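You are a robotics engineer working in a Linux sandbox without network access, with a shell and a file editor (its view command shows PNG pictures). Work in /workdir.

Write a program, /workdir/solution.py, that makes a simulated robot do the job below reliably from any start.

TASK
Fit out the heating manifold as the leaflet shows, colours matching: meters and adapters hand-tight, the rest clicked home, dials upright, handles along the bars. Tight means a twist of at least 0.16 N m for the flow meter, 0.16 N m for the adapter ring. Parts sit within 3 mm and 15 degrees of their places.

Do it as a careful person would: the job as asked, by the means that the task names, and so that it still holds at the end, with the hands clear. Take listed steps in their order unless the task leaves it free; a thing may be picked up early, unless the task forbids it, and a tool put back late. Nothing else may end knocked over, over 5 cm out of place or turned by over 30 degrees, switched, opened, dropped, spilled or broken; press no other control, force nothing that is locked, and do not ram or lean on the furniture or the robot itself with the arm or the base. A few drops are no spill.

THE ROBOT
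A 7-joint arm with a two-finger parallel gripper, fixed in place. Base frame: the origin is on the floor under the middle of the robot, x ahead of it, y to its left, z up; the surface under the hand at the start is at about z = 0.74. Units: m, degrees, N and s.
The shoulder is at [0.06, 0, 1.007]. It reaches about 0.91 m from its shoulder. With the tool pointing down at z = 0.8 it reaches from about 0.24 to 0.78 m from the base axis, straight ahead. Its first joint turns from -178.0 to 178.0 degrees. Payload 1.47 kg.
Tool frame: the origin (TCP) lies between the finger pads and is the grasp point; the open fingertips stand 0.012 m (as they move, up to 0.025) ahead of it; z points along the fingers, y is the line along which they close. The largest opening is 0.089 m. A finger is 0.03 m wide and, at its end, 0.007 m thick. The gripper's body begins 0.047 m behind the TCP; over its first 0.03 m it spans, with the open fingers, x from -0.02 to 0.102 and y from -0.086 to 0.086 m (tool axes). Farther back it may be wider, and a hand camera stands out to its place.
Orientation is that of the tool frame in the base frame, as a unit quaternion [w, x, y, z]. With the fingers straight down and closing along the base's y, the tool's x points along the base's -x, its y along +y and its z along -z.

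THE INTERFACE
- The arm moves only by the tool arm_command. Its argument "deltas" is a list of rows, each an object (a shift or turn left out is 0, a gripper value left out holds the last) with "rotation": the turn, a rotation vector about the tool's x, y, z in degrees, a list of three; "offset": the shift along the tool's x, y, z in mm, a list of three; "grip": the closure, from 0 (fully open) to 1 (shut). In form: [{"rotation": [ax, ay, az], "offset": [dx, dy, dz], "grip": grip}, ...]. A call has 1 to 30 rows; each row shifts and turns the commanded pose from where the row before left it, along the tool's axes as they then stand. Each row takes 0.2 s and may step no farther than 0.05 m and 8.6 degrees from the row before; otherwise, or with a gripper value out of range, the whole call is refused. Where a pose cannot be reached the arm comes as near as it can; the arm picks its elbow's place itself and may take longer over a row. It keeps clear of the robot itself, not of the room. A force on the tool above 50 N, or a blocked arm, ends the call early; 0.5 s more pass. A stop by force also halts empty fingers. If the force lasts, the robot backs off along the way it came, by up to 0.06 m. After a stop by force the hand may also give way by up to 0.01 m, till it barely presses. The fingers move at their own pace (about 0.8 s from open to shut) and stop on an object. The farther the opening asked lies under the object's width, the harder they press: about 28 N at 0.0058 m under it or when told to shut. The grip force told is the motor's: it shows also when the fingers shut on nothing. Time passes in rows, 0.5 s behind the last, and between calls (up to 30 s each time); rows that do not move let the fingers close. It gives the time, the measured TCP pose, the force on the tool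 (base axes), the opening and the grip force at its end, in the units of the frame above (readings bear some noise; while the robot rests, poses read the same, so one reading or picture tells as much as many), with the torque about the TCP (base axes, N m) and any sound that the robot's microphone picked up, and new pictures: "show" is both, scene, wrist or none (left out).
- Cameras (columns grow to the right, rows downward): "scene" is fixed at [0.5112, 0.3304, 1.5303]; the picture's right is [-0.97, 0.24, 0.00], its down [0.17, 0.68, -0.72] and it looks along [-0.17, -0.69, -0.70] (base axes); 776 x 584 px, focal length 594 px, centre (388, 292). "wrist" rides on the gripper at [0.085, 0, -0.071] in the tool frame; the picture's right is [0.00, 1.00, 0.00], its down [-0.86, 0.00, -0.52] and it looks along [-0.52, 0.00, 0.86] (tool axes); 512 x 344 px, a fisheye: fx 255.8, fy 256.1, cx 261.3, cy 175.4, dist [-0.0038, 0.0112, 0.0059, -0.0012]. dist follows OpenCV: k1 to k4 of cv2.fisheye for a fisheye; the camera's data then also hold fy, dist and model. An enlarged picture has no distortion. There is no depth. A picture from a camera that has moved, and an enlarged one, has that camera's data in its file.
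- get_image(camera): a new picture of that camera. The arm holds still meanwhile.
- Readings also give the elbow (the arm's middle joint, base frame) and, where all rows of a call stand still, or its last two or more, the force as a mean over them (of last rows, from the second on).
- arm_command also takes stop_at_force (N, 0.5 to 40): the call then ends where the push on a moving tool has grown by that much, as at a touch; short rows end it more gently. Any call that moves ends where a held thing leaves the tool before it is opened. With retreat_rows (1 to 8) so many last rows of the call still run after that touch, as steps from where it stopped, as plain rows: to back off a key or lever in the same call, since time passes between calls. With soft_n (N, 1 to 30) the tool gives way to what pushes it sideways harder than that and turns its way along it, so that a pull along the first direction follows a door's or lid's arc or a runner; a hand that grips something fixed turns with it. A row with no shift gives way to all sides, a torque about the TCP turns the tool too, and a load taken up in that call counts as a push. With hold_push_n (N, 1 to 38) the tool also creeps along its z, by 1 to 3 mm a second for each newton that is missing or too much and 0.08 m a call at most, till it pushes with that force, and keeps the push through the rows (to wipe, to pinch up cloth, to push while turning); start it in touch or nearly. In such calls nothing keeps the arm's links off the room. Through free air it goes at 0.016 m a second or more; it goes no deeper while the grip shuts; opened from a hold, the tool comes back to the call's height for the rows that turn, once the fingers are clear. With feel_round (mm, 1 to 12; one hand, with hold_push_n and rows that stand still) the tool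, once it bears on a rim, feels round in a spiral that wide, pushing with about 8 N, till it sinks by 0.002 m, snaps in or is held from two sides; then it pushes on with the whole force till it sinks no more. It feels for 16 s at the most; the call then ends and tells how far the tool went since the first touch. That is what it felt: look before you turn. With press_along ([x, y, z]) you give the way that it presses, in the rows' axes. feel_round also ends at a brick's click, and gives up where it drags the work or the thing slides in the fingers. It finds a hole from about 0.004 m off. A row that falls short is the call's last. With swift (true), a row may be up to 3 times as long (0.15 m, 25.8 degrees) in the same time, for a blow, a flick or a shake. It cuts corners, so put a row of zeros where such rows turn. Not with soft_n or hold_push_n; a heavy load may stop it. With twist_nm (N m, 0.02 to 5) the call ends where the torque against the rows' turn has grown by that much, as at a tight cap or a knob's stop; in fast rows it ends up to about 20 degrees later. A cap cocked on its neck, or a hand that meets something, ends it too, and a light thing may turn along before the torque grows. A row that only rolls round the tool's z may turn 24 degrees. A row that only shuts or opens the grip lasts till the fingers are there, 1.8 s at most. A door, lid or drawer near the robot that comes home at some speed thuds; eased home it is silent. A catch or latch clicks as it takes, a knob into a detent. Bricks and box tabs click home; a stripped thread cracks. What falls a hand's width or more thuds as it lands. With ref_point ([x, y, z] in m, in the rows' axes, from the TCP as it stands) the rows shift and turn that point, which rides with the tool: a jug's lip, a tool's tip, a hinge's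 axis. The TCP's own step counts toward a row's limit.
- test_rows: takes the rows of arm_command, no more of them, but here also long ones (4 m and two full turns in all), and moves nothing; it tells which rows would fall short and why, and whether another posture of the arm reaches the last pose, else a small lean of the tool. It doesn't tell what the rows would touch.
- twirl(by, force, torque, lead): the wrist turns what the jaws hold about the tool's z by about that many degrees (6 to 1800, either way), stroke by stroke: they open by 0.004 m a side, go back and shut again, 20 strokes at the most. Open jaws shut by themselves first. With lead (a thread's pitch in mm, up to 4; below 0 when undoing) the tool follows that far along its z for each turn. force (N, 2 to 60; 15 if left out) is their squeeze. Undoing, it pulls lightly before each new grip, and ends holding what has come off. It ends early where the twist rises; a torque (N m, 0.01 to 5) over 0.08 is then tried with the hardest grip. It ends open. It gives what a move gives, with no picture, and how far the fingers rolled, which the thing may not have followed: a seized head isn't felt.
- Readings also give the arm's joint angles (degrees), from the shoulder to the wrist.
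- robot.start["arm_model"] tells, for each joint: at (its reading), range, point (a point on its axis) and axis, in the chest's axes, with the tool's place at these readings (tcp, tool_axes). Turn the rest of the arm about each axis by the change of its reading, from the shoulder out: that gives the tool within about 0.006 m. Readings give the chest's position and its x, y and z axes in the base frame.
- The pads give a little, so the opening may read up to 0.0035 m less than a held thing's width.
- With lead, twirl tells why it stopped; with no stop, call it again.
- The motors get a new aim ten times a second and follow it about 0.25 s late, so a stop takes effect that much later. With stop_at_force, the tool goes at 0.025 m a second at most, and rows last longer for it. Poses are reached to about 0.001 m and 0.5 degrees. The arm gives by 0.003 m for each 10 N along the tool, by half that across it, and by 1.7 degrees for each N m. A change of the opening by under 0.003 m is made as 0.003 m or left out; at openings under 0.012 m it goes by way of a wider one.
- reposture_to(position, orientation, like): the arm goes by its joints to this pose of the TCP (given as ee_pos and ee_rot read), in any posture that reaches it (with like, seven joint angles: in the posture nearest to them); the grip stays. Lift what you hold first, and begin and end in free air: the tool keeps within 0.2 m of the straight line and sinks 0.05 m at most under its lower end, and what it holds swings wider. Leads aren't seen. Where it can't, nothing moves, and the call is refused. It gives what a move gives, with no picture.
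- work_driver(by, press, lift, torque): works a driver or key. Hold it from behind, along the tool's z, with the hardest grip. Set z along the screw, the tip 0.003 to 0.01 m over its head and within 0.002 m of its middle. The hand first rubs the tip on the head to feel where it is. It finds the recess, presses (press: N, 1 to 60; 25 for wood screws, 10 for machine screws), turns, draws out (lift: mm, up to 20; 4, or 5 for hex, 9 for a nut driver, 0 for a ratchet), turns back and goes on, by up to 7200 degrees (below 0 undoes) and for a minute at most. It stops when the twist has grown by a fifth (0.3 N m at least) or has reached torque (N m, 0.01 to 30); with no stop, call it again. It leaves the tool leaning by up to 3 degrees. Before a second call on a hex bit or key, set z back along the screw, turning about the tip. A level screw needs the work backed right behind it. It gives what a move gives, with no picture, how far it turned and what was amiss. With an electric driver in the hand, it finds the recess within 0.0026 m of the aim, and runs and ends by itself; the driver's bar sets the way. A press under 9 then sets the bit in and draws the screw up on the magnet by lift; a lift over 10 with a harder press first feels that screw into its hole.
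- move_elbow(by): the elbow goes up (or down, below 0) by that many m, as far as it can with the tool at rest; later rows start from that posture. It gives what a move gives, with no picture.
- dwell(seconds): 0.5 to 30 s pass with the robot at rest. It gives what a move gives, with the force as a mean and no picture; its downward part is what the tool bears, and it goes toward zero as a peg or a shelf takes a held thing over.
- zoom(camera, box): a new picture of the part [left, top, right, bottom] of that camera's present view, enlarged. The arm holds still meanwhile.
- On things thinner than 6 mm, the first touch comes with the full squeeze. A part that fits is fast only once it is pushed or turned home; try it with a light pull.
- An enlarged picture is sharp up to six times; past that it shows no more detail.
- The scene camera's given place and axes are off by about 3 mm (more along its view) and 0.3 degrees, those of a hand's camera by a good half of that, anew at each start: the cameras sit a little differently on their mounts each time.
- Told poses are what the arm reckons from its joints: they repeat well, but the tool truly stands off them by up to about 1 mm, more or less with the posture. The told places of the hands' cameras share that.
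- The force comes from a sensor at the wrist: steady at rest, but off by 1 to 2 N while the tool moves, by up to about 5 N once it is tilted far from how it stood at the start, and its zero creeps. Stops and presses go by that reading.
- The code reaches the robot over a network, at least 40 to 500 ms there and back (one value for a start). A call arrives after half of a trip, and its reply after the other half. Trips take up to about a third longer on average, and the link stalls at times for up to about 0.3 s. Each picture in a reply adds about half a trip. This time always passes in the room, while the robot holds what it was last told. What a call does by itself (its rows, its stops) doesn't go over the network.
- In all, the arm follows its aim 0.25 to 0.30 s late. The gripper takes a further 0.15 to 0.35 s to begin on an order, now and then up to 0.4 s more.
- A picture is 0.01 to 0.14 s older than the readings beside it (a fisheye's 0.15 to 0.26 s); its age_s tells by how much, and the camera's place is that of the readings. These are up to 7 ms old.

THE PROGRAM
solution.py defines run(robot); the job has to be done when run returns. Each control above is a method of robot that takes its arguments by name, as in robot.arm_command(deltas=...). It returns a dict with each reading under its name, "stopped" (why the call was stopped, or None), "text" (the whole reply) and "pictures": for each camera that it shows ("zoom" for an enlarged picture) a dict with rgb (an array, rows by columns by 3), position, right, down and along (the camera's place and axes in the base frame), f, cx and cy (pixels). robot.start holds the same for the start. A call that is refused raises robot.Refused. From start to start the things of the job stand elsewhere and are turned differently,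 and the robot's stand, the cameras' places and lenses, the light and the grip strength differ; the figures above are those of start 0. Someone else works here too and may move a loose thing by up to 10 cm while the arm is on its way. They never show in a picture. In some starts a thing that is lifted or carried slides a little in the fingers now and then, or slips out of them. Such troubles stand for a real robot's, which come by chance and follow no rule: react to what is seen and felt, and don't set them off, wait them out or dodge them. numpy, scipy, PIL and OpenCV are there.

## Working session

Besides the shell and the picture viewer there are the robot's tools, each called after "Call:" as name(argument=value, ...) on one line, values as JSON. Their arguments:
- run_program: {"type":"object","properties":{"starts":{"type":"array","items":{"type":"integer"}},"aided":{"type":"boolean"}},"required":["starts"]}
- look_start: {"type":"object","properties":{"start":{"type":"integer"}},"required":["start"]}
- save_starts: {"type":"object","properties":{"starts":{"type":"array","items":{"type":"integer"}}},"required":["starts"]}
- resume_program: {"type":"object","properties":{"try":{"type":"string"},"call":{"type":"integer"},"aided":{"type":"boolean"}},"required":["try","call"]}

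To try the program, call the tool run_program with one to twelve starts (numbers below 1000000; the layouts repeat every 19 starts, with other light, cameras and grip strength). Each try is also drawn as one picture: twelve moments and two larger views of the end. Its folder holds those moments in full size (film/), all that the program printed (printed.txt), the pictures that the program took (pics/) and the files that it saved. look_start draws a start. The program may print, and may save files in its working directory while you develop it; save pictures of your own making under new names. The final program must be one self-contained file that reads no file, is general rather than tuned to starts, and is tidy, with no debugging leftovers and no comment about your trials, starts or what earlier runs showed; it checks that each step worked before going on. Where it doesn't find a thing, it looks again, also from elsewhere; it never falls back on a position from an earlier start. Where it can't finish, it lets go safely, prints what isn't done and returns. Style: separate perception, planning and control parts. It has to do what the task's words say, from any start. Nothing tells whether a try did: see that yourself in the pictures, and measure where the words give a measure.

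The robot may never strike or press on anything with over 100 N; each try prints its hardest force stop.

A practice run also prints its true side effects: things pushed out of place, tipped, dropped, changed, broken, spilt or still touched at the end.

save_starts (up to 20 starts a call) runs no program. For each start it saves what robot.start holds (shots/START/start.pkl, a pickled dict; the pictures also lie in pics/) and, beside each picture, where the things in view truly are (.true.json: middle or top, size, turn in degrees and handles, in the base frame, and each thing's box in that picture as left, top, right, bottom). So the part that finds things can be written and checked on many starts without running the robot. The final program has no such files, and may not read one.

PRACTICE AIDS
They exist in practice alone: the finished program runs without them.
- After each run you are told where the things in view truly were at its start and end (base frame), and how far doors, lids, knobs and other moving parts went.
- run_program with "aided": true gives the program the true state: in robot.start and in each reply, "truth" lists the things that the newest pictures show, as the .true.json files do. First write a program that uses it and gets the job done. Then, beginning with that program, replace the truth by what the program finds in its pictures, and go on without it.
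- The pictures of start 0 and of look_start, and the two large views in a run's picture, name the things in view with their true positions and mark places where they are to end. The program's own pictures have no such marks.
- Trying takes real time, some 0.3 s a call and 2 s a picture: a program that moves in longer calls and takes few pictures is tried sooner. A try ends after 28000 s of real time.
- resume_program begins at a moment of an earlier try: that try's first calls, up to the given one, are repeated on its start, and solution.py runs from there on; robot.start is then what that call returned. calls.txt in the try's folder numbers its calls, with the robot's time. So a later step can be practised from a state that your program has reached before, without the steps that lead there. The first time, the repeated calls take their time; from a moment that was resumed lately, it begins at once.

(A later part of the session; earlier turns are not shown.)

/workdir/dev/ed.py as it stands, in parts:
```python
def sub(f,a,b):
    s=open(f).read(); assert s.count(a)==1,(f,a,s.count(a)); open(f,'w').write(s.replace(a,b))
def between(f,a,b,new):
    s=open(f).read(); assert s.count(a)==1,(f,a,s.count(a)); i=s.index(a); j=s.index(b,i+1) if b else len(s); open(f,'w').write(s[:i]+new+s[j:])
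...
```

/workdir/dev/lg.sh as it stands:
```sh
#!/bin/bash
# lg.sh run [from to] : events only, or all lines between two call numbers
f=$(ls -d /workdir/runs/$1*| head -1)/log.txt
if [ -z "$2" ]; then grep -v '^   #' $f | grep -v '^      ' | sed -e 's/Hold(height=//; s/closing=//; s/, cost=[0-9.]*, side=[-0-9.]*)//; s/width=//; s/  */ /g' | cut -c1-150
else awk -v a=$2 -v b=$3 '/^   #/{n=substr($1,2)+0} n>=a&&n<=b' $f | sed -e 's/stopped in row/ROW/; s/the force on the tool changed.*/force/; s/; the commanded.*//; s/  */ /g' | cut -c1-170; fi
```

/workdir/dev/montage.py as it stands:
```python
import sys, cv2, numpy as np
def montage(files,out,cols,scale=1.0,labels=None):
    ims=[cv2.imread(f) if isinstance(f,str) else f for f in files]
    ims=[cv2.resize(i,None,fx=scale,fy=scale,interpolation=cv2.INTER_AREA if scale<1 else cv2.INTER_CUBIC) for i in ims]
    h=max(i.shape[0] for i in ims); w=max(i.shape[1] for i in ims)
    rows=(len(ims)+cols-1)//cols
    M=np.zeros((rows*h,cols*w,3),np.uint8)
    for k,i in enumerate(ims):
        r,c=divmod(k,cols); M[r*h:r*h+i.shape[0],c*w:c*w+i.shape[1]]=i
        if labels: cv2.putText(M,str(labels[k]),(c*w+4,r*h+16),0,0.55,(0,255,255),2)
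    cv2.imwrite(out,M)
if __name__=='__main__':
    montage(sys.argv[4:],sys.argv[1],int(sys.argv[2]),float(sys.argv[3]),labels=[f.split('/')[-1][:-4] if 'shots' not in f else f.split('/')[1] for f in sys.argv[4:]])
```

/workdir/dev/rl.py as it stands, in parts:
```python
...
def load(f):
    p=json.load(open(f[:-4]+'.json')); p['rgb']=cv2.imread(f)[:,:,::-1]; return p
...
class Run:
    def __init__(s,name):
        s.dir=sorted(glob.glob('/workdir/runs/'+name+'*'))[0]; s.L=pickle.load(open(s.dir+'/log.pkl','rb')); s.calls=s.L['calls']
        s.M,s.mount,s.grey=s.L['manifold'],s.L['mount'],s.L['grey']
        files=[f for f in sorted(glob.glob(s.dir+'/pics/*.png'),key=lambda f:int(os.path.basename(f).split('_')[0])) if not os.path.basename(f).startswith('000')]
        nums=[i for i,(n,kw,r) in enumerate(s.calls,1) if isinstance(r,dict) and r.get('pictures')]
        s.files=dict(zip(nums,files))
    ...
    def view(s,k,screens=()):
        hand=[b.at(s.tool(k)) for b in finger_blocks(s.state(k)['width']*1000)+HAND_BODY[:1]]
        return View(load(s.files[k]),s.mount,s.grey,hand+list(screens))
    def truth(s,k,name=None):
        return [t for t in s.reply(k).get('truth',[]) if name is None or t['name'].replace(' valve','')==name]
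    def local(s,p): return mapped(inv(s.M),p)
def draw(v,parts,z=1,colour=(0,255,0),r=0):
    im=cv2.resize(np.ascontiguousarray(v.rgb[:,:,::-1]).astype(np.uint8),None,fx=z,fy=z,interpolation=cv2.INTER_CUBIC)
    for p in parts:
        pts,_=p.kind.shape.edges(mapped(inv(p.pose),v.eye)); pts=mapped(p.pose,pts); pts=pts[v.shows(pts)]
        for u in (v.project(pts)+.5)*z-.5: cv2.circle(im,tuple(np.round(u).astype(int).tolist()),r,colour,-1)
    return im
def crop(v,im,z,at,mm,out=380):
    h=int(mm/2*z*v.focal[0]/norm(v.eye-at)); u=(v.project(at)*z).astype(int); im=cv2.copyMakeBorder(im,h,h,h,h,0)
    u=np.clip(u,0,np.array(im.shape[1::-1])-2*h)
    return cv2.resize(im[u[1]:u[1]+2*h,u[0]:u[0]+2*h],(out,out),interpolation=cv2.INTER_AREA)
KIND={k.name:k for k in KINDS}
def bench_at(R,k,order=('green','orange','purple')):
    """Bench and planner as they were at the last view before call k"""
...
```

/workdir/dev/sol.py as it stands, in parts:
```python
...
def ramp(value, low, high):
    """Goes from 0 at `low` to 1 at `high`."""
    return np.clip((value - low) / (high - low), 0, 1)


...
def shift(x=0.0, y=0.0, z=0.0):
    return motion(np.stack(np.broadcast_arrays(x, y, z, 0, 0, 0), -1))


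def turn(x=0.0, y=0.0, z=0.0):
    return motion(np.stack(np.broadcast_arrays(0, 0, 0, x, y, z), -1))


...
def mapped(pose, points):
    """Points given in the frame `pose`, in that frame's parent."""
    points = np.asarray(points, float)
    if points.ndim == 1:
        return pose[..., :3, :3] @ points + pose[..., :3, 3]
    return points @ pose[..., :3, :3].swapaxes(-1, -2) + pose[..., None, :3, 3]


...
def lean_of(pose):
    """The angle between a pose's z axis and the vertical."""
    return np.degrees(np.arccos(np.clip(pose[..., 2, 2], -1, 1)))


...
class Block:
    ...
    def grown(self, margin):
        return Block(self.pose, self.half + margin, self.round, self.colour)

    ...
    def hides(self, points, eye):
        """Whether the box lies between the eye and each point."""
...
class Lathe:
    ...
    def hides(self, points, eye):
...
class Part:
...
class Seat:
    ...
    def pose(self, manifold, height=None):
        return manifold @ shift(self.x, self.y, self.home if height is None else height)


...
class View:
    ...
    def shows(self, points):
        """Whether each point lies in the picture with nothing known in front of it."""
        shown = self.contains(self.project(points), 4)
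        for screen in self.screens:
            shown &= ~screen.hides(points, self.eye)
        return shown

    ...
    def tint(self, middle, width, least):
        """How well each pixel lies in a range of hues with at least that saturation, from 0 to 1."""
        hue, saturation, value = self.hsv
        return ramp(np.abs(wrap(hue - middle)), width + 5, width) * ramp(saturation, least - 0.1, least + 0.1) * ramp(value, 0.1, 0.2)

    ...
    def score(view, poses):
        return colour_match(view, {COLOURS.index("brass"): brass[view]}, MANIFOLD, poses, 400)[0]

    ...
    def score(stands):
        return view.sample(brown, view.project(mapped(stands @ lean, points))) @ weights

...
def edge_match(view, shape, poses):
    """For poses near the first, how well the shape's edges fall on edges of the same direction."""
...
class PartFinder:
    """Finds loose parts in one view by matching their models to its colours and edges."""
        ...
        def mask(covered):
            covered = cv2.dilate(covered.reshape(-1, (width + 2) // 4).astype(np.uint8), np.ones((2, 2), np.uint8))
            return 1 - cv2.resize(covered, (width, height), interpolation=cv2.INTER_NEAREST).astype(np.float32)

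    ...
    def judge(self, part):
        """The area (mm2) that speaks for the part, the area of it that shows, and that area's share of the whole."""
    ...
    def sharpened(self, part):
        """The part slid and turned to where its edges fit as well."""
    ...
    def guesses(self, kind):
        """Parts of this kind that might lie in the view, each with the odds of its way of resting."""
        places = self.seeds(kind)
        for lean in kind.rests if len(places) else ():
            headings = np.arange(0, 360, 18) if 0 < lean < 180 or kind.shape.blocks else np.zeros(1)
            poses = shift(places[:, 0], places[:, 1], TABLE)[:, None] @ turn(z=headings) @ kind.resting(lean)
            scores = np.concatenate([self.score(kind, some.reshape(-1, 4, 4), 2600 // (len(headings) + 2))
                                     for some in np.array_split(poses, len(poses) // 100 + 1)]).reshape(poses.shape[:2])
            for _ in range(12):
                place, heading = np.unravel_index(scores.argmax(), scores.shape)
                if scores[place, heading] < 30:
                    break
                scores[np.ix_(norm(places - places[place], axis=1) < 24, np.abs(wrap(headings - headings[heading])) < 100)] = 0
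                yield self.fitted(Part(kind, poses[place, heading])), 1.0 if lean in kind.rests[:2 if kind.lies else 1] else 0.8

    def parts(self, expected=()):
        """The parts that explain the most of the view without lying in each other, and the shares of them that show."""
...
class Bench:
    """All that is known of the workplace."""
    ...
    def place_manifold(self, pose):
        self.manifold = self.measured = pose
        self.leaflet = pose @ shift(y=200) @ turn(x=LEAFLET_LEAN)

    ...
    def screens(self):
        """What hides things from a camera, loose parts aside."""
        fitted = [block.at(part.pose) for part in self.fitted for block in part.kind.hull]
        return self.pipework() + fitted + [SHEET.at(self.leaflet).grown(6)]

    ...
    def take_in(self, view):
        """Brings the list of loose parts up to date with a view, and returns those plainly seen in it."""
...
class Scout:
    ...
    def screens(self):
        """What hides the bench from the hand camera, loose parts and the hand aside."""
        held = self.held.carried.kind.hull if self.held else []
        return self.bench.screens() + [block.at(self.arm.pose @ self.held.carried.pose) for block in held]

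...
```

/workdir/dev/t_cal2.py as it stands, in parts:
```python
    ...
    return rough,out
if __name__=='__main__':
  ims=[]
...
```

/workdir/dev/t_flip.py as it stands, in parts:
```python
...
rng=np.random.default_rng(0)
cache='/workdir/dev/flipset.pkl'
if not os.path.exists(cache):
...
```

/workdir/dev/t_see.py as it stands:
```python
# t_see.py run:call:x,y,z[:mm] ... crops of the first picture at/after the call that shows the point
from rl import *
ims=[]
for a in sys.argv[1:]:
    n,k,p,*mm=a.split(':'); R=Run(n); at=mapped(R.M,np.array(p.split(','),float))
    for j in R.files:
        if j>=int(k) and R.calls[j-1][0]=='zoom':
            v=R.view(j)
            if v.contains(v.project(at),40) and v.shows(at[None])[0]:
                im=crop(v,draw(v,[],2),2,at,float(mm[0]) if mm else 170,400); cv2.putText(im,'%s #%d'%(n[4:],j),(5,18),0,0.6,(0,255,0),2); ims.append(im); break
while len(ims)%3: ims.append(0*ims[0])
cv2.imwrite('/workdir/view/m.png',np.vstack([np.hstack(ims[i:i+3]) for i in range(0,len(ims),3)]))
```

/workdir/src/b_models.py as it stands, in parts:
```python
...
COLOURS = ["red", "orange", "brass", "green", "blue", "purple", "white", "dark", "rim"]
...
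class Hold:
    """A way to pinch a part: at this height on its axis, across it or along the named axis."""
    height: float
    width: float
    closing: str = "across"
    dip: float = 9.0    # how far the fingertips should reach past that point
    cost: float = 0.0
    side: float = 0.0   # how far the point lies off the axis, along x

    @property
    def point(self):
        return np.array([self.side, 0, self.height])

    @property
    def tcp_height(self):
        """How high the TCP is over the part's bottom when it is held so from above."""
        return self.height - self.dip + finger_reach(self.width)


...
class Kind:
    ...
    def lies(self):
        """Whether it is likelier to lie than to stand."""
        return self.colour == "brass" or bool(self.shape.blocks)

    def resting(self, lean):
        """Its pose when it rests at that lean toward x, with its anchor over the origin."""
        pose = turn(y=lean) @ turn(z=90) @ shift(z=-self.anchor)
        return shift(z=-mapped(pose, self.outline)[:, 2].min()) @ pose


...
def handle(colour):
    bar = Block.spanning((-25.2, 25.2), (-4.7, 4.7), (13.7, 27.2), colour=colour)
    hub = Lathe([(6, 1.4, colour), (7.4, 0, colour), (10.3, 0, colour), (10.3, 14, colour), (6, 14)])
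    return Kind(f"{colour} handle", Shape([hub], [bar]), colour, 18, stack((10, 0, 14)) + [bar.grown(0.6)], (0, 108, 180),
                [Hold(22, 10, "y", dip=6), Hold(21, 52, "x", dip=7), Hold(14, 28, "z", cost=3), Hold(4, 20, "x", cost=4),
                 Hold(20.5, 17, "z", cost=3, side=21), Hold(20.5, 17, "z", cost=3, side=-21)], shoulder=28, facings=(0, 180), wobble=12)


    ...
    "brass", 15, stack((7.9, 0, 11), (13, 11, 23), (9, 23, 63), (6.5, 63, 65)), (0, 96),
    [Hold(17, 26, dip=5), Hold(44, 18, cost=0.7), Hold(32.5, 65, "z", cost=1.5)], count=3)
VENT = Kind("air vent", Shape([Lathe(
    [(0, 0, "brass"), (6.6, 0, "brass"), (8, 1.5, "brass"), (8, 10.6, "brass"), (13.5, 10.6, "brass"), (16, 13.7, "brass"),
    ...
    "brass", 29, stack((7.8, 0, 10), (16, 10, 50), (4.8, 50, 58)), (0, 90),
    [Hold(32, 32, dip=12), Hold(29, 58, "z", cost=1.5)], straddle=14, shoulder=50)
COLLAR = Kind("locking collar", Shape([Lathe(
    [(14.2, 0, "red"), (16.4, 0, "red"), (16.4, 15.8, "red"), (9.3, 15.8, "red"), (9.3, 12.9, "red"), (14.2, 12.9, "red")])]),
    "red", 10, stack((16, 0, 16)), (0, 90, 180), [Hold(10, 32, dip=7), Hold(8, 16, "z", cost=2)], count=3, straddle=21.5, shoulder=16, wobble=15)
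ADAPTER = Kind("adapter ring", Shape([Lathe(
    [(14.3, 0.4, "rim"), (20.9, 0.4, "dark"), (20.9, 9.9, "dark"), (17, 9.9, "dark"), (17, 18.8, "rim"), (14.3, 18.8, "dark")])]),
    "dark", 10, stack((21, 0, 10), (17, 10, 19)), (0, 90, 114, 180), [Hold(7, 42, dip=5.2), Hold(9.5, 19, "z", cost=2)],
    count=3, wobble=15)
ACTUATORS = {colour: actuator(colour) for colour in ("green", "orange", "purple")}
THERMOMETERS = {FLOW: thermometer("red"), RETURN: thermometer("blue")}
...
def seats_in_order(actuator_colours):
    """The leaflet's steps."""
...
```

View /workdir/view/m.png

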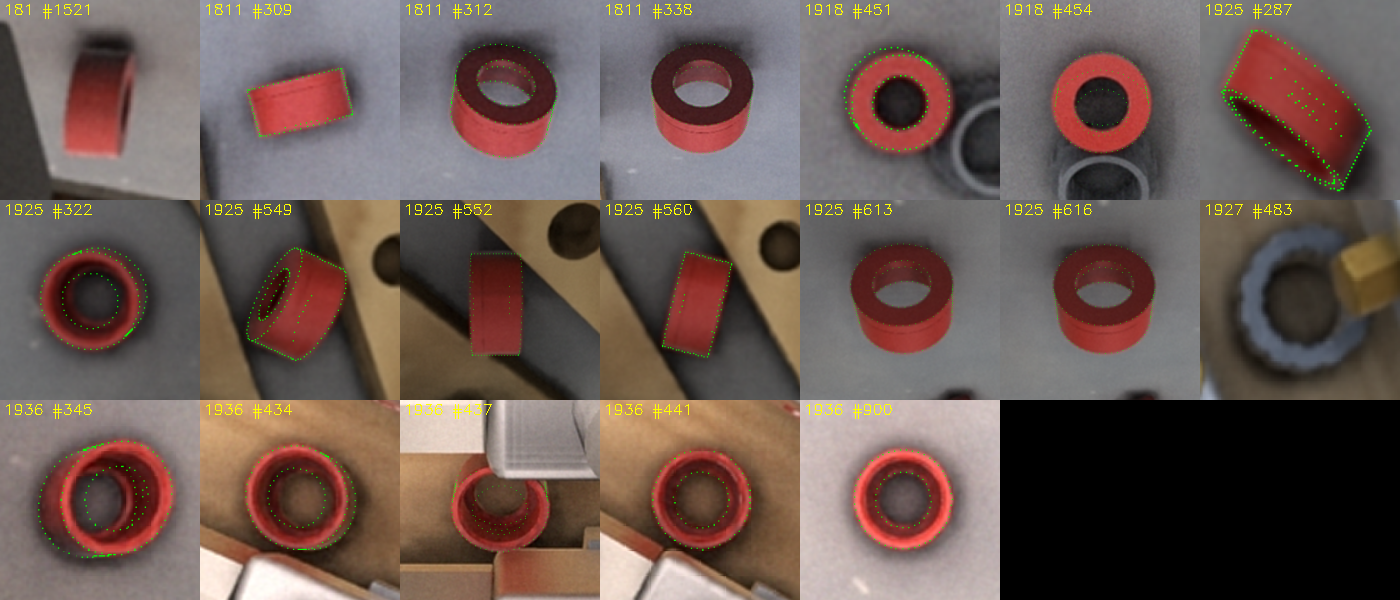

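```bash
cd /workdir/dev; cat > t_flip2.py <<'EOF'
from rl import *
import sol
S=pickle.load(open('flipset.pkl','rb'))
R=None
for name,k,n,c,tilt in S:
    if 15<tilt<165: continue
    if R is None or not R.dir.endswith(name): R=Run(name)
    b,_=bench_at(R,k); v=R.view(k,b.screens())
    if not v.shows(c[None])[0]: continue
    F=PartFinder(v,R.M); kind=KIND[n]; out=[]
    for lean in (0,180):
        p=Part(kind,turn(y=lean)); p.pose=shift(*(c-p.middle))@p.pose
        p=F.sharpened(p); a,s,sh=F.judge(p)
        out+=[edge_match(v,kind.shape,p.pose[None])[0],p.match,a/s,a]
    print(name[1:3]+name[9:],k,n[:7],tilt,'d%.0f'%norm(c-v.eye),'  e%.2f f%.2f c%.2f a%.0f | e%.2f f%.2f c%.2f a%.0f'%tuple(out),'  de %.2f df %.2f'%(out[4]-out[0],out[5]-out[1]))
EOF
python3 t_flip2.py | sort -k3,4
```

```text
172 38 adapter 0 d425   e0.40 f0.78 c0.80 a708 | e0.37 f0.60 c0.01 a8   de -0.04 df -0.18
172 38 adapter 0 d441   e0.38 f0.76 c0.90 a873 | e0.33 f0.64 c0.19 a183   de -0.05 df -0.12
176 38 adapter 0 d448   e0.41 f0.83 c0.89 a880 | e0.35 f0.77 c0.19 a194   de -0.07 df -0.06
178 39 adapter 0 d432   e0.37 f0.68 c0.83 a766 | e0.33 f0.59 c0.12 a112   de -0.05 df -0.09
178 516 adapter 0 d188   e0.44 f0.74 c0.84 a830 | e0.36 f0.49 c0.27 a283   de -0.08 df -0.26
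179 39 adapter 0 d435   e0.37 f0.68 c0.84 a802 | e0.40 f0.53 c-0.04 a-41   de 0.02 df -0.15
181 1166 adapter 0 d347   e0.41 f0.76 c0.87 a614 | e0.45 f0.69 c-0.33 a-244   de 0.04 df -0.08
181 39 adapter 0 d444   e0.37 f0.71 c0.88 a853 | e0.31 f0.57 c0.15 a145   de -0.06 df -0.14
181 39 adapter 0 d482   e0.42 f0.77 c0.91 a994 | e0.34 f0.54 c0.29 a321   de -0.07 df -0.22
181 603 adapter 0 d391   e0.40 f0.67 c0.92 a974 | e0.32 f0.57 c0.31 a333   de -0.08 df -0.10
181 762 adapter 0 d391   e0.41 f0.69 c0.92 a974 | e0.33 f0.55 c0.31 a333   de -0.07 df -0.15
181 780 adapter 0 d351   e0.44 f0.74 c0.77 a626 | e0.47 f0.53 c-0.20 a-166   de 0.02 df -0.21
181 958 adapter 0 d346   e0.39 f0.74 c0.86 a604 | e0.44 f0.70 c-0.32 a-236   de 0.05 df -0.04
1812 294 adapter 0 d188   e0.51 f0.78 c0.77 a748 | e0.44 f0.64 c0.33 a330   de -0.07 df -0.14
1813 39 adapter 0 d429   e0.44 f0.83 c0.66 a586 | e0.45 f0.53 c-0.03 a-28   de 0.01 df -0.30
1921 49 adapter 0 d353   e0.41 f0.70 c0.83 a731 | e0.39 f0.71 c0.06 a58   de -0.03 df 0.02
1924 191 adapter 0 d259   e0.53 f0.89 c0.97 a1071 | e0.40 f0.71 c0.43 a488   de -0.13 df -0.18
1926 42 adapter 0 d426   e0.43 f0.77 c0.82 a710 | e0.39 f0.68 c0.06 a50   de -0.04 df -0.09
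1928 41 adapter 0 d416   e0.42 f0.67 c0.81 a583 | e0.43 f0.62 c-0.32 a-243   de 0.01 df -0.05
1936 60 adapter 0 d410   e0.41 f0.74 c0.85 a624 | e0.44 f0.63 c-0.39 a-288   de 0.03 df -0.11
1927 479 adapter 180 d311   e0.42 f0.36 c0.00 a2 | e0.58 f0.86 c0.34 a180   de 0.16 df 0.50
1927 483 adapter 180 d411   e0.39 f0.46 c0.04 a23 | e0.50 f0.83 c0.22 a128   de 0.11 df 0.36
173 303 locking 0 d187   e0.66 f0.95 c0.86 a621 | e0.45 f0.57 c0.65 a464   de -0.21 df -0.38
178 39 locking 0 d454   e0.52 f0.90 c0.86 a630 | e0.40 f0.60 c0.76 a514   de -0.12 df -0.29
179 329 locking 0 d190   e0.65 f0.89 c0.83 a602 | e0.44 f0.56 c0.63 a450   de -0.21 df -0.33
181 269 locking 0 d260   e0.56 f0.83 c0.76 a482 | e0.41 f0.53 c0.65 a410   de -0.15 df -0.30
181 39 locking 0 d429   e0.51 f0.81 c0.86 a578 | e0.43 f0.57 c0.83 a480   de -0.08 df -0.24
1811 204 locking 0 d297   e0.60 f0.97 c0.90 a789 | e0.42 f0.57 c0.82 a708   de -0.18 df -0.40
1811 309 locking 0 d347   e0.61 f0.91 c0.86 a601 | e0.47 f0.63 c0.73 a499   de -0.14 df -0.28
187 236 locking 0 d242   e0.62 f0.92 c0.86 a567 | e0.40 f0.59 c0.71 a468   de -0.22 df -0.33
1920 276 locking 0 d221   e0.69 f0.95 c0.91 a789 | e0.55 f0.57 c0.91 a806   de -0.14 df -0.38
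1921 322 locking 0 d275   e0.56 f0.68 c0.76 a650 | e0.37 f0.51 c0.64 a541   de -0.18 df -0.18
1922 43 locking 0 d461   e0.53 f0.83 c0.73 a546 | e0.39 f0.57 c0.59 a414   de -0.14 df -0.27
1924 127 locking 0 d257   e0.66 f0.97 c0.75 a572 | e0.45 f0.57 c0.66 a495   de -0.21 df -0.40
1936 1118 locking 0 d289   e0.61 f0.91 c0.79 a688 | e0.45 f0.58 c0.77 a688   de -0.17 df -0.33
1936 564 locking 0 d320   e0.71 f0.99 c0.99 a572 | e0.55 f0.67 c0.97 a557   de -0.16 df -0.32
1925 322 locking 180 d330   e0.56 f0.82 c0.75 a488 | e0.59 f0.73 c0.79 a453   de 0.04 df -0.09
1925 325 locking 180 d190   e0.51 f0.74 c0.68 a495 | e0.59 f0.84 c0.83 a588   de 0.08 df 0.11
1925 360 locking 180 d188   e0.51 f0.77 c0.69 a497 | e0.58 f0.79 c0.83 a588   de 0.06 df 0.03
1925 389 locking 180 d189   e0.51 f0.72 c0.70 a505 | e0.58 f0.73 c0.85 a598   de 0.07 df 0.00
1936 1048 locking 180 d188   e0.49 f0.73 c0.70 a511 | e0.59 f0.84 c0.84 a603   de 0.10 df 0.11
1936 1083 locking 180 d187   e0.48 f0.72 c0.71 a509 | e0.59 f0.85 c0.85 a605   de 0.10 df 0.13
1936 345 locking 180 d356   e0.45 f0.81 c0.63 a465 | e0.51 f0.84 c0.77 a537   de 0.06 df 0.03
1936 348 locking 180 d188   e0.48 f0.79 c0.69 a497 | e0.56 f0.82 c0.84 a588   de 0.08 df 0.03
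1936 383 locking 180 d187   e0.50 f0.79 c0.70 a508 | e0.59 f0.85 c0.84 a601   de 0.09 df 0.06
1936 418 locking 180 d189   e0.50 f0.81 c0.71 a515 | e0.59 f0.86 c0.85 a608   de 0.10 df 0.05
1936 434 locking 180 d314   e0.56 f0.84 c0.66 a423 | e0.59 f0.93 c0.76 a440   de 0.03 df 0.09
1936 437 locking 180 d189   e0.46 f0.71 c0.98 a326 | e0.57 f0.85 c0.94 a371   de 0.10 df 0.14
1936 441 locking 180 d307   e0.52 f0.95 c0.98 a564 | e0.54 f0.83 c0.99 a562   de 0.02 df -0.12
1936 469 locking 180 d188   e0.48 f0.72 c0.69 a499 | e0.59 f0.83 c0.83 a589   de 0.10 df 0.11
1936 900 locking 180 d319   e0.55 f0.85 c0.96 a553 | e0.59 f0.76 c0.93 a530   de 0.04 df -0.09
1936 903 locking 180 d187   e0.51 f0.79 c0.71 a515 | e0.58 f0.83 c0.87 a612   de 0.08 df 0.04
1936 942 locking 180 d188   e0.49 f0.71 c0.72 a523 | e0.59 f0.81 c0.86 a615   de 0.10 df 0.10
1936 977 locking 180 d188   e0.50 f0.74 c0.72 a523 | e0.60 f0.83 c0.86 a617   de 0.10 df 0.10
```

```bash
cd /workdir/dev; ./lg.sh 019_start25 549 557;  ./lg.sh 019_start25 568 571; ./lg.sh 019_start25 590 598
```

```text
 #549 zoom
SEAT locking collar on the flow bar at 62 mm call 549 t 1273.0
 #550 t1280 n=8 g=89 [182.2 -11.9 152.8] F [-1.2 -0.2 1.6] Mz -0.05 w88.8 j7 12 
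 #551 t1282 n=3 [182. -11.8 118.7] F [-1.4 -0.6 1.4] Mz -0.07 w88.8 j7 11 
 #552 zoom
 sight locking collar [184.2 -9.7 16. ] lean 90 m0.70 moved 0.4 TRUE-est [2.7 0.1 0. ] tilt 90 yaw 135.0(est 135)
 #553 t1292 n=2 g=22 [183.1 -10.4 119. ] F [-1.2 -0.5 1.4] Mz -0.06 w22.0 j7 11 
 #554 t1293 n=2 [184.3 -10.5 117. ] F [-1.4 -0.2 2. ] Mz -0.05 w22.0 j7 10 
 #555 t1298 stop_=5 n=20 [182.9 -10.9 45.4] F [-1.5 -1.1 2. ] Mz -0.07 w21.6 j7 10 ROW 20: force
SETBACK the hand met something on its way down to the locking collar call 555
 #556 t1300 stop_=12 n=8 [182.4 -11. 75.6] F [-1.6 -0.9 1.8] Mz -0.09 w22.0 j7 10 
 #557 t1303 n=6 [183.2 -11.4 157.7] F [-1.3 -0.6 1.6] Mz -0.07 w22.0 j7 11 
 #568 t1337 n=2 g=22 [183. -11.7 119.9] F [-1.3 -0.4 1.8] Mz -0.05 w21.6 j7 10 
 #569 t1338 n=2 [183. -11. 120.7] F [-1.2 -0.1 1.8] Mz -0.04 w21.6 j7 10 
 #570 t1343 stop_=5 n=21 [182.8 -10.9 45.8] F [-1.1 -1.9 2.2] Mz -0.09 w21.6 j7 10 ROW 21: force
SETBACK the hand met something on its way down to the locking collar call 570
 #571 t1346 stop_=12 n=8 [182.2 -10.8 75.9] F [-0.8 -0.2 1.5] Mz -0.03 w21.6 j7 10 
 #590 zoom
 sight locking collar [184.2 -9.8 16. ] lean 90 m0.70 moved 0.9 TRUE-est [2.7 0.2 0. ] tilt 90 yaw 135.0(est 135)
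 #591 t1407 n=2 g=22 [183.6 -10.6 119.2] F [-1.3 -0.8 1.7] Mz -0.07 w21.6 j7 18 
 #592 t1409 n=2 [183.7 -10.3 117.2] F [-1.1 -0.6 1.8] Mz -0.05 w21.6 j7 18 
 #593 t1414 stop_=5 n=21 [184.4 -10.1 36.3] F [-1. -0.8 1.8] Mz -0.06 w21.6 j7 18 
 #594 t1415 n=1 g=0 [184.3 -10. 36.4] F [-1. -0.6 1.8] Mz -0.04 w16.0 j7 18 
 #595 zoom
 inhand first [ 0.6 -0.5 -0. -0. 0. 0. ] m0.64 lean 90 TRUE-est [2.4 0.7 0.2] tilt 90 yaw 135.0(est 135) call 595
 took Hold(height=8, width=16, closing='z', dip=9.0, cost=2, side=0.0) tilt -20 lean 90 cost 37.2 open 22 call 595
 #596 t1418 n=4 [184.2 -10.1 89.8] F [-0.8 -0.9 1.8] Mz -0.06 w16.0 j7 18 
 #597 t1424 n=30 [-245.5 -178.6 83.2] F [-1.3 -0.5 1.7] Mz 0.0 w16.0 j7 -30 
 #598 t1428 n=13 [-436.9 -139.7 65.2] F [-1.1 -0.6 1.5] Mz 0.0 w16.0 j7 -17 
```

```bash
cd /workdir/dev; ls; python3 - <<'EOF'
from ed import *
sub(C,"1.0 if lean in kind.rests[:2 if kind.lies else 1] else 0.8","1.0 if lean in kind.rests[:kind.usual] else 0.8")
between(B,"    @property\n    def lies(self):","    def resting(self, lean):","")
EOF
sed -n '/^class Kind/,/def resting/p' ../src/b_models.py; grep -n "lies" ../src/*.py | grep -v '"""' | grep -v '#'; cat ed.py; ./lg.sh 019_start27 | grep -n -A12 "FAKE SLIP call 47"; ./lg.sh 019_start24 | grep -B8 -A8 -m1 "INSPECT None"
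```

```text
acc.py
am.py
build.py
cal.pkl
coarse.py
data.py
e1.py
e2.py
e3.py
e4.py
e5.py
e6.py
e7.py
e8.py
e9.py
ed.py
fitman.py
flipset.pkl
geo.py
ihdata.py
layouts.py
lg.sh
lib0.py
lim.py
meas.py
montage.py
rl.py
slip.py
sol.py
survey.py
t_cal.py
t_cal2.py
t_cal3.py
t_close.py
t_col.py
t_det.py
t_drop.py
t_fit.py
t_flip.py
t_flip2.py
t_gal.py
t_ih.py
t_plan.py
t_post.py
t_route.py
t_see.py
t_slid.py
t_slid2.py
t_why.py
trace.py
worlds.pkl
x1.py
class Kind:
    """A sort of part. Its frame lies in the middle of its bottom, with z up its axis."""
    name: str
    shape: Shape
    colour: str       # the colour that gives it away ...
    anchor: float     # ... and the height on its axis round which that colour lies
    hull: list        # blocks that hold it
    rests: tuple      # the leans at which it can lie
    holds: list       # the first one is that for fitting it
    count: int = 1
    straddle: float = 0.0  # the opening at which the fingertips bear on it ...
    shoulder: float = 0.0  # ... and at what height
    facings: tuple = ()    # the turns about its axis at which it may be fitted, if not any
    wobble: float = 4.0    # the lean from which it still drops upright

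    @cached_property
    def outline(self):
        return np.concatenate([block.surface(4) for block in self.hull])

    @cached_property
    def extremes(self):
        return extremes(self.outline)

    @cached_property
    def height(self):
        return self.outline[:, 2].max()

    def resting(self, lean):
def sub(f,a,b):
    s=open(f).read(); assert s.count(a)==1,(f,a,s.count(a)); open(f,'w').write(s.replace(a,b))
def between(f,a,b,new):
    s=open(f).read(); assert s.count(a)==1,(f,a,s.count(a)); i=s.index(a); j=s.index(b,i+1) if b else len(s); open(f,'w').write(s[:i]+new+s[j:])
A,B,C,D,E,F=['/workdir/src/'+n+'.py' for n in('a_geometry','b_models','c_perception','d_planning','e_control','f_job')]
103:FAKE SLIP call 470
104-SETBACK the held thing left the tool (practice) call 471
105- INSPECT None call 475
106-SEAT adapter ring on the return bar at 0 mm call 536 t 1087.7
107- sight adapter ring [463. 40.7 9.3] lean 0 m0.62 moved 0.5 TRUE-est [-0.3 0.1 -0.5] tilt 0 yaw 83.0(est 90)
108- inhand first [ 0. -0.3 0. -0. 0. -0. ] m0.74 lean 0 TRUE-est [-0.5 0.2 0.5] tilt 0 yaw 83.0(est 90) call 544
109- took 7, 42, 'across', dip=5.2 tilt 0 lean None cost -1.5 open 58 call 544
110- inhand m1.00 lean 0 TRUE-est [-1. -0.2 0.3] tilt 0 yaw -97.0(est -90) call 551
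111- refit [ 0.1 -0.5 -0.1]
112- inserted -0.1 over rest TRUE-est [-1. -0.2 0. ] tilt 0 yaw -98.0(est -90)
113- tighten True turned 1064 Mz 0.25
114-SEAT adapter ring on the return bar at 62 mm call 617 t 1223.8
115-SETBACK the adapter ring is not where it was call 678
 inserted -0.7 over rest TRUE-est [ 0.1 -0.3 0.7] tilt 0 yaw 121.0(est -45)
 tighten True turned 1067 Mz 0.25
SEAT adapter ring on the return bar at 62 mm call 648 t 1585.0
 sight adapter ring [216.4 -52. 27.4] lean 0 m0.38 moved 0.7 TRUE-est [ 0.4 0.5 -0.5] tilt 0 yaw 7.0(est 90)
 inhand first [ 0.1 -0.1 0.1 -0. 0.1 -0. ] m0.82 lean 0 TRUE-est [-0.1 -0.4 0.6] tilt 0 yaw 7.0(est 90) call 668
 took 7, 42, 'across', dip=5.2 tilt 0 lean None cost 3.7 open 58 call 668
FAKE SLIP call 671
SETBACK the held thing left the tool (practice) call 672
 INSPECT None call 676
SEAT adapter ring on the return bar at 62 mm call 735 t 1826.4
SETBACK no adapter ring is to be seen call 786
SEAT green actuator on the return bar at -62 mm call 786 t 1976.8
 sight green actuator [-264.9 213.2 24.9] lean 0 m0.73 moved 1.0 TRUE-est [ 0.4 -0.2 0. ] tilt 0 yaw -119.0(est 90)
 inhand first [ 0.4 -0.3 0. -0. -0. -0. ] m0.95 lean 0 TRUE-est [ 0.4 -0.6 -0.2] tilt 0 yaw -119.0(est 90) call 794
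 took 30, 42, 'across', dip=14 tilt 28 lean 0 cost 2.9 open 58 call 794
 inhand m1.00 lean 0 TRUE-est [ 0.7 -0.3 0.3] tilt 0 yaw -139.0(est 70) call 798
 sight green actuator [-384.4 -135.3 24.9] lean 0 m0.70 moved 0.4 TRUE-est [-0.1 -0.3 0. ] tilt 0 yaw -140.0(est 70)
```

```bash
cd /workdir/dev; python3 - <<'EOF'
from ed import *
sub(B,"    count: int = 1\n","    count: int = 1\n    usual: int = 1         # how many of its rests are likely\n")
sub(B,'cost=1.5)], count=3)\nVENT','cost=1.5)], count=3, usual=2)\nVENT')
sub(B,'straddle=14, shoulder=50)','usual=2, straddle=14, shoulder=50)')
sub(B,'count=3, straddle=21.5','\n    count=3, usual=3, straddle=21.5')
sub(B,'], \n    count=3, usual=3','],\n    count=3, usual=3')
sub(B,'shoulder=28, facings=(0, 180)','\n                usual=2, shoulder=28, facings=(0, 180)')
sub(B,'side=-21)], \n','side=-21)],\n')
EOF
python3 -c "import build"; python3 t_flip.py | cut -c1-140; python3 t_see.py 019_start24:676:55,-42,69:100 019_start24:678:55,-42,69:100 019_start24:735:55,-42,69:100 019_start27:475:-4,12,21:130 019_start27:479:-4,12,21:130 019_start27:620:-4,12,21:130
```

```text
71
BAD 018_start1 1521 locking collar [256.5 383.3  17. ] tilt 90 dist 339 shows True None
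BAD 018_start12 294 adapter ring [ 116.4 -149.4    8.9] tilt 0 dist 297 shows False None
BAD 019_start18 451 locking collar [370.4  19.6  12.9] tilt 20 dist 422 shows True lean 180 m0.69 err 5.2 share 1.00
BAD 019_start18 454 locking collar [370.4  19.6  12.9] tilt 20 dist 185 shows True lean 0 m0.65 err 6.0 share 1.00
BAD 019_start25 613 locking collar [-570.8  268.2   17. ] tilt 90 dist 542 shows False None
BAD 019_start25 616 locking collar [-570.8  268.2   17. ] tilt 90 dist 548 shows False None
BAD 019_start27 340 adapter ring [462.7  40.9   8.8] tilt 0 dist 295 shows False None
BAD 019_start27 483 adapter ring [-4.3 12.  20.8] tilt 180 dist 411 shows True None
BAD 019_start27 486 adapter ring [-4.3 12.  20.8] tilt 180 dist 413 shows False None
BAD 019_start36 900 locking collar [-208.  -187.7    8. ] tilt 180 dist 319 shows True lean 0 m0.73 err 1.2 share 1.00
61 71
```

View /workdir/view/m.png

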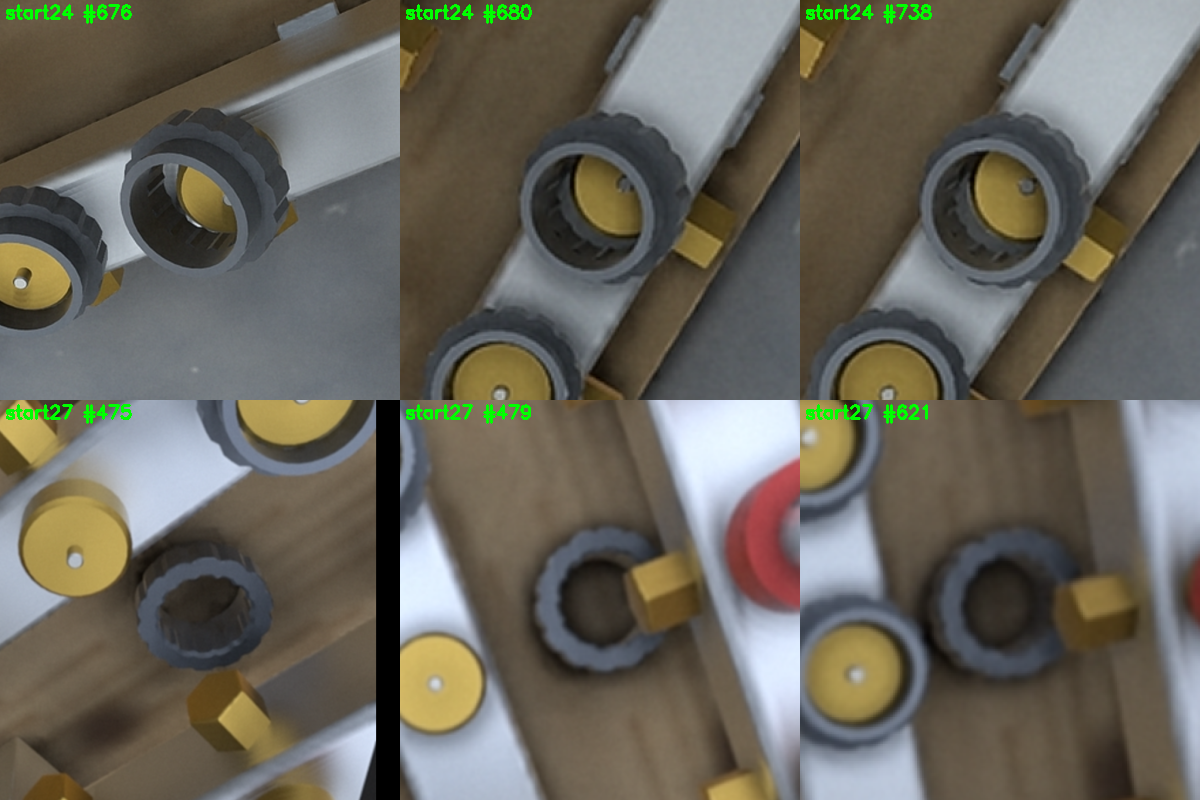

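```bash
cd /workdir/dev; cat > t_surv.py <<'EOF'
# regression: overview views of logged runs -> loose parts against the truth
from rl import *
import multiprocessing as mp
def one(name):
    R=Run(name)
    if R.M is None: return ''
    ev=[e for e in R.L['events'] if e[0]=='view'][:6]
    if len(ev)<6: return ''
    ks=[k for k in R.files if k<=ev[0][1] and R.calls[k-1][0]=='zoom'][-6:]
    b=Bench(); b.place_manifold(R.M); b.leaflet=ev[0][5]; b.seats=seats_in_order(('green','orange','purple'))
    T={}
    for k in ks:
        b.take_in(R.view(k,b.screens()))
        for t in R.truth(k):
            n=t['name'].replace(' valve','')
            if n in KIND: c=np.array(t['centre'])*1000; T[(n,tuple(np.round(c/8)))]=(n,c,t['tilt'])
    T=list(T.values()); out=[]
    for n,c,tilt in T:
        p=min([p for p in b.loose if p.kind.name==n],key=lambda p:norm(p.middle-c),default=None)
        if p is None or norm(p.middle-c)>8 or abs(lean_of(p.pose)-tilt)>20 or p.match<0.36: out.append('MISS %s %s %s'%(n,R.local(c),p and 'd%.0f lean %.0f/%.0f m%.2f'%(norm(p.middle-c),lean_of(p.pose),tilt,p.match)))
    for p in b.loose:
        if not any(n==p.kind.name and norm(p.middle-c)<12 for n,c,_ in T): out.append('FALSE %s %s lean %.0f m%.2f'%(p.kind.name,R.local(p.middle),lean_of(p.pose),p.match))
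    return '%s %d %s'%(name,len(T),'; '.join(out))
if __name__=='__main__':
    cv2.setNumThreads(1)
    names=[os.path.basename(d) for a in sys.argv[1:] for d in sorted(glob.glob('/workdir/runs/'+a))]
    with mp.Pool(2) as P:
        for r in P.imap(one,names):
            if r: print(r,flush=True)
EOF
sed -i "s|s.dir=sorted(glob.glob('/workdir/runs/'+name+'\*'))\[0\]|s.dir=sorted(glob.glob('/workdir/runs/'+name+'*'),key=len)[0]|" rl.py
export OMP_NUM_THREADS=1 OPENBLAS_NUM_THREADS=1; time python3 t_surv.py '018*' '019*'
```

```text
018_start0 16 FALSE blue handle [-265.1  285.1    9.3] lean 108 m0.57
018_start1 16 FALSE blue handle [-455.5   11.1    9.4] lean 108 m0.55
018_start10 16 FALSE blue handle [-433.7  -93.2    9.5] lean 108 m0.62
018_start11 16 FALSE blue handle [-177.7 -113.8    9.6] lean 108 m0.61
018_start12 16 FALSE blue handle [-484.2   70.     9.3] lean 108 m0.53
018_start13 16 FALSE blue handle [-288.4  -60.2    9.3] lean 108 m0.54
018_start14 16 FALSE blue handle [-96.4 104.2   9.5] lean 108 m0.51
018_start15 16 MISS locking collar [ 51.8 143.5   8.1] d8 lean 180/0 m0.59; MISS adapter ring [273.7 184.6   9.1] d14 lean 90/0 m0.35; FALSE adapter ring [278.6 178.6  21. ] lean 90 m0.35; FALSE blue handle [-463.6   43.2    9.5] lean 108 m0.57
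018_start16 16 FALSE blue handle [-20.9 165.5   9.3] lean 108 m0.62
018_start5 16 FALSE blue handle [ -54.3 -177.1    9.2] lean 108 m0.59
018_start7 16 FALSE blue handle [-164.1 -114.2    9.4] lean 108 m0.57
019_start18 16 FALSE blue handle [-401.1   94.3    9.3] lean 108 m0.61
019_start20 16 FALSE blue handle [-455.2   11.2    9.4] lean 108 m0.57
019_start21 16 MISS adapter ring [268.8 178.5   8.9] d13 lean 90/0 m0.34; FALSE adapter ring [272.7 174.2  20.9] lean 90 m0.34; FALSE blue handle [-329.8 -279.4    9.3] lean 108 m0.58
019_start22 16 FALSE blue handle [-89.1 111.3   9.2] lean 108 m0.53
019_start23 16 FALSE blue handle [-228.2 -118.3    9.4] lean 108 m0.55
019_start24 16 FALSE blue handle [ -55.8 -176.8    9.3] lean 108 m0.65
019_start25 16 FALSE blue handle [-135.5 -202.8    9.3] lean 108 m0.56
019_start26 16 FALSE blue handle [-163.5 -114.     9.4] lean 108 m0.61
019_start27 16 FALSE blue handle [-279.3 -235.9    9.2] lean 108 m0.56
019_start28 16 FALSE blue handle [-95.6 141.1   9.4] lean 108 m0.56
019_start36 17 
real	4m46.860s
user	9m25.094s
sys	0m1.273s
```

```bash
cd /workdir/dev; git -C /workdir status 2>/dev/null | head -1; python3 - <<'EOF'
from rl import *
R=Run('019_start18'); names=set()
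for k in list(R.files)[:20]:
    names|={t['name'] for t in R.truth(k)}
print(sorted(names))
EOF
grep -n "usual" ../src/*.py | cut -c1-170; sed -n '/^class PartFinder/,/def score/p' ../src/c_perception.py | tail -14
```

```text
['adapter ring', 'air vent', 'blue thermometer', 'flow meter', 'green actuator', 'locking collar', 'orange actuator', 'purple actuator', 'red thermometer', 'red valve handle']
../src/b_models.py:89:    usual: int = 1         # how many of its rests are likely
../src/b_models.py:137:                usual=2, shoulder=28, facings=(0, 180), wobble=12)
../src/b_models.py:144:    [Hold(17, 26, dip=5), Hold(44, 18, cost=0.7), Hold(32.5, 65, "z", cost=1.5)], count=3, usual=2)
../src/b_models.py:149:    [Hold(32, 32, dip=12), Hold(29, 58, "z", cost=1.5)], usual=2, straddle=14, shoulder=50)
../src/b_models.py:153:    count=3, usual=3, straddle=21.5, shoulder=16, wobble=15)
../src/c_perception.py:474:                yield self.fitted(Part(kind, poses[place, heading])), 1.0 if lean in kind.rests[:kind.usual] else 0.8
        hidden = (BENCH.at(manifold).distance(ground) > 0) | (view.rgb[1::4, 1::4].max(2).ravel()[:len(ground)] < 4)
        for screen in view.screens:
            hidden |= screen.grown(1.5).hides(ground, view.eye)
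        floor = view.on_level(coarse, TABLE + 0.5)
        self.open = mask(hidden)
        bare = mask(np.any([block.hides(floor, view.eye) for block in self.woodwork], 0))
        self.evidence = (2 * view.colours - 1) * self.open
        pale_brass = (2 * view.tint(44, 9, 0.3) - 1) * self.open
        self.evidence[COLOURS.index("brass")] += bare * (pale_brass - self.evidence[COLOURS.index("brass")])
        for colour in ("brass", "orange", "dark"):
            layer = self.evidence[COLOURS.index(colour)]
            layer *= np.where(layer > 0, 0.3 + 0.7 * bare, 1)

    def score(self, kind, poses, most=400):
```

```bash
cd /workdir/dev; cat > t_wood.py <<'EOF'
from rl import *
ims=[]
for a in sys.argv[1:]:
    n,k,p=a.split(':'); R=Run(n); k=min(j for j in R.files if j>=int(k)); b,_=bench_at(R,k); v=R.view(k,b.screens()); at=mapped(R.M,np.array(p.split(','),float))
    F=PartFinder(v,R.M); f=F.parts()
    col=[crop(v,draw(v,[p for p,_ in f],2),2,at,200,280)]
    for c in('dark','rim'):
        e=F.evidence[COLOURS.index(c)]; col.append(crop(v,cv2.cvtColor(cv2.resize((127+127*e).astype(np.uint8),None,fx=2,fy=2),cv2.COLOR_GRAY2BGR),2,at,200,280))
    ims.append(np.vstack(col))
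    print(n,k,[(p.kind.name,R.local(p.middle).round().tolist(),round(float(lean_of(p.pose))),round(float(p.match),2),round(float(s),2)) for p,s in f if norm(p.middle-at)<120])
cv2.imwrite('/workdir/view/m.png',np.hstack(ims))
EOF
python3 - <<'EOF'
from ed import *
between(C,"        pale_brass = (2 * view.tint(44, 9, 0.3) - 1) * self.open","    def score(self, kind, poses",'''        brass, orange, dark, rim = (self.evidence[COLOURS.index(colour)] for colour in ("brass", "orange", "dark", "rim"))
        brass += bare * ((2 * view.tint(44, 9, 0.3) - 1) * self.open - brass)
        for layer in (brass, orange):
            layer *= np.where(layer > 0, 0.3 + 0.7 * bare, 1)
        _, saturation, value = view.hsv
        unlike_wood = (1 - view.tint(35, 25, 0.2)) * ramp(saturation, 0.5, 0.35) * ramp(value, 1.4, 1.1)
        for layer in (dark, rim):
            layer += (1 - bare) * ((1.6 * unlike_wood - 1) * self.open - layer)

''')
EOF
python3 -c "import build"; python3 t_wood.py 019_start27:479:-4,12,21 019_start27:483:-4,12,21 019_start27:621:-4,12,21 019_start24:648:216,-52,27 019_start25:549:187,-10,16
```

```text
019_start27 479 [('adapter ring', [-4.0, 13.0, 20.0], 0, 0.44, 0.75)]
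019_start27 483 [('adapter ring', [-5.0, 15.0, 20.0], 0, 0.4, 0.7)]
019_start27 621 [('adapter ring', [-3.0, 15.0, 20.0], 0, 0.32, 0.72)]
019_start24 652 [('adapter ring', [216.0, -51.0, 28.0], 0, 0.36, 0.89)]
019_start25 549 [('locking collar', [184.0, -9.0, 16.0], 90, 0.67, 1.0)]
```

View /workdir/view/m.png

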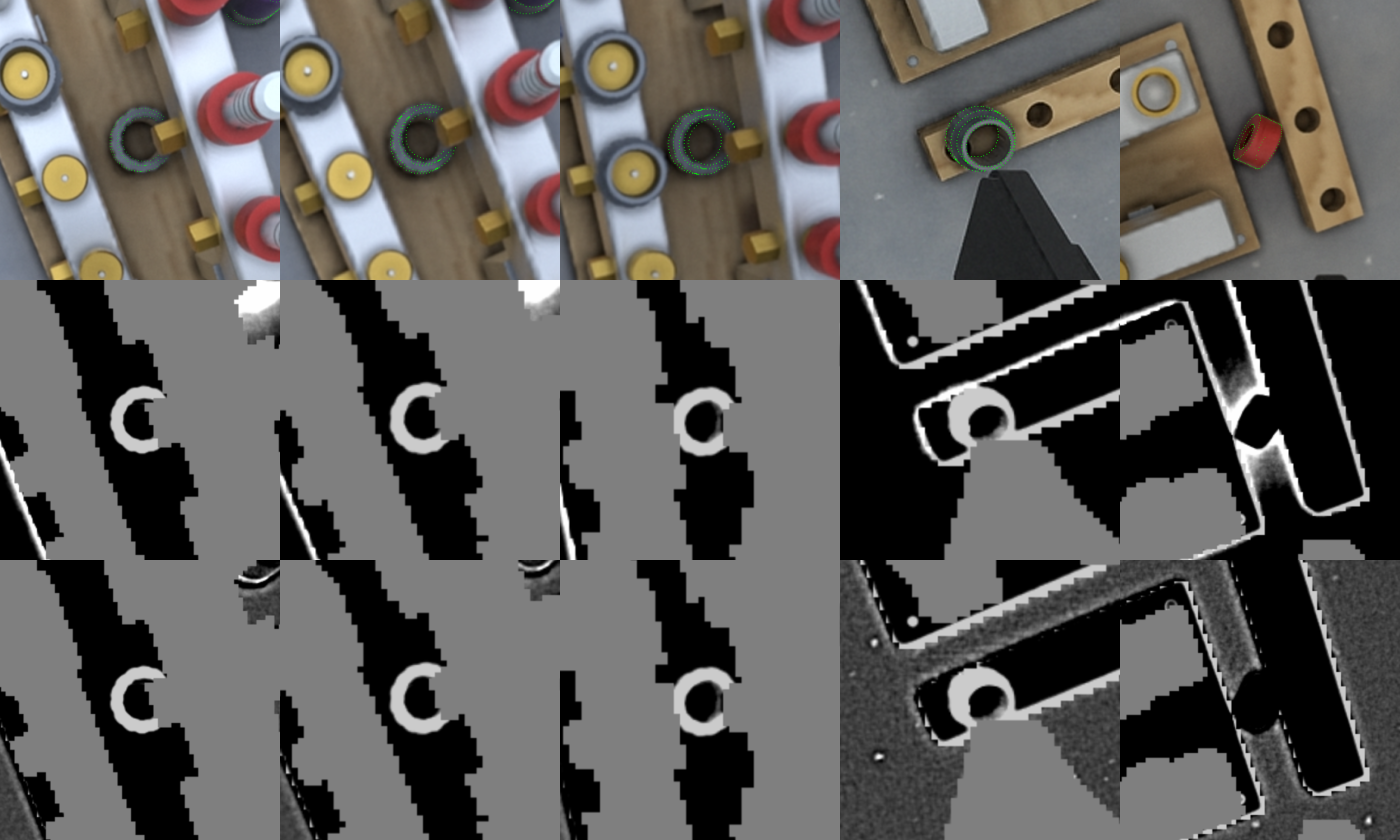

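```bash
cd /workdir/dev; python3 - <<'EOF'
from ed import *
between(C,"        brass, orange, dark, rim =","    def score(self, kind, poses",'''        wooden = 1 - mask(np.any([block.grown([-4, -4, 0]).hides(floor, view.eye) for block in self.woodwork], 0))
        brass, orange, dark, rim = (self.evidence[COLOURS.index(colour)] for colour in ("brass", "orange", "dark", "rim"))
        brass += bare * ((2 * view.tint(44, 9, 0.3) - 1) * self.open - brass)
        for layer in (brass, orange, dark):
            layer *= np.where(layer > 0, 0.3 + 0.7 * bare, 1)
        _, saturation, value = view.hsv
        unlike_wood = (1 - view.tint(35, 25, 0.2)) * ramp(saturation, 0.5, 0.35) * ramp(value, 1.4, 1.1)
        for layer in (dark, rim):
            layer += wooden * ((2 * unlike_wood - 1) * self.open - layer)

''')
sub(B,"(0, 90, 114, 180), [Hold(7, 42","(0, 180, 90, 114), [Hold(7, 42")
sub(B,"    count=3, wobble=15)\nACT","    count=3, usual=2, wobble=15)\nACT")
EOF
python3 -c "import build"; python3 t_wood.py 019_start27:479:-4,12,21 019_start27:483:-4,12,21 019_start27:621:-4,12,21 019_start24:648:216,-52,27 019_start25:549:187,-10,16; cat t_drop.py | head -40
```

```text
019_start27 479 [('adapter ring', [-4.0, 12.0, 20.0], 180, 0.67, 0.7)]
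019_start27 483 [('adapter ring', [-4.0, 12.0, 20.0], 180, 0.58, 0.66)]
019_start27 621 [('adapter ring', [-4.0, 12.0, 20.0], 180, 0.5, 0.72)]
019_start24 652 [('adapter ring', [216.0, -51.0, 28.0], 0, 0.48, 0.89)]
019_start25 549 [('locking collar', [184.0, -9.0, 16.0], 90, 0.67, 1.0)]
# where dropped parts ended up
from ihdata import *
for name in runs(*sys.argv[1:]):
    R=Run(name); ih=[e for e in R.L['events'] if e[0]=='inhand']
    for i,(n,kw,r) in enumerate(R.calls,1):
        if isinstance(r,dict) and 'held thing left' in (r.get('stopped') or '') and 'hold_push_n' not in kw:
            e=[e for e in ih if e[1]<i][-1]; kind=e[2]; at=rpose(r)[:3,3]
            before=[np.array(t['centre'])*1000 for k in range(1,i) if isinstance(R.reply(k),dict) for t in R.truth(k,kind)]
            found=None
            for k in range(i+1,min(i+120,len(R.calls))):
                if not isinstance(R.reply(k),dict): continue
                new=[t for t in R.truth(k,kind) if min(norm(np.array(t['centre'])*1000-b) for b in before)>2.5]
                if new: found=(k,new[0]); break
            print(name[4:],i,kind,'from',R.local(rpose(R.state(i-1))[:3,3]).round(0),'lost by',R.local(at).round(0),'->',found and (found[0],R.local(np.array(found[1]['centre'])*1000).round(0),'tilt',found[1]['tilt']))
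```

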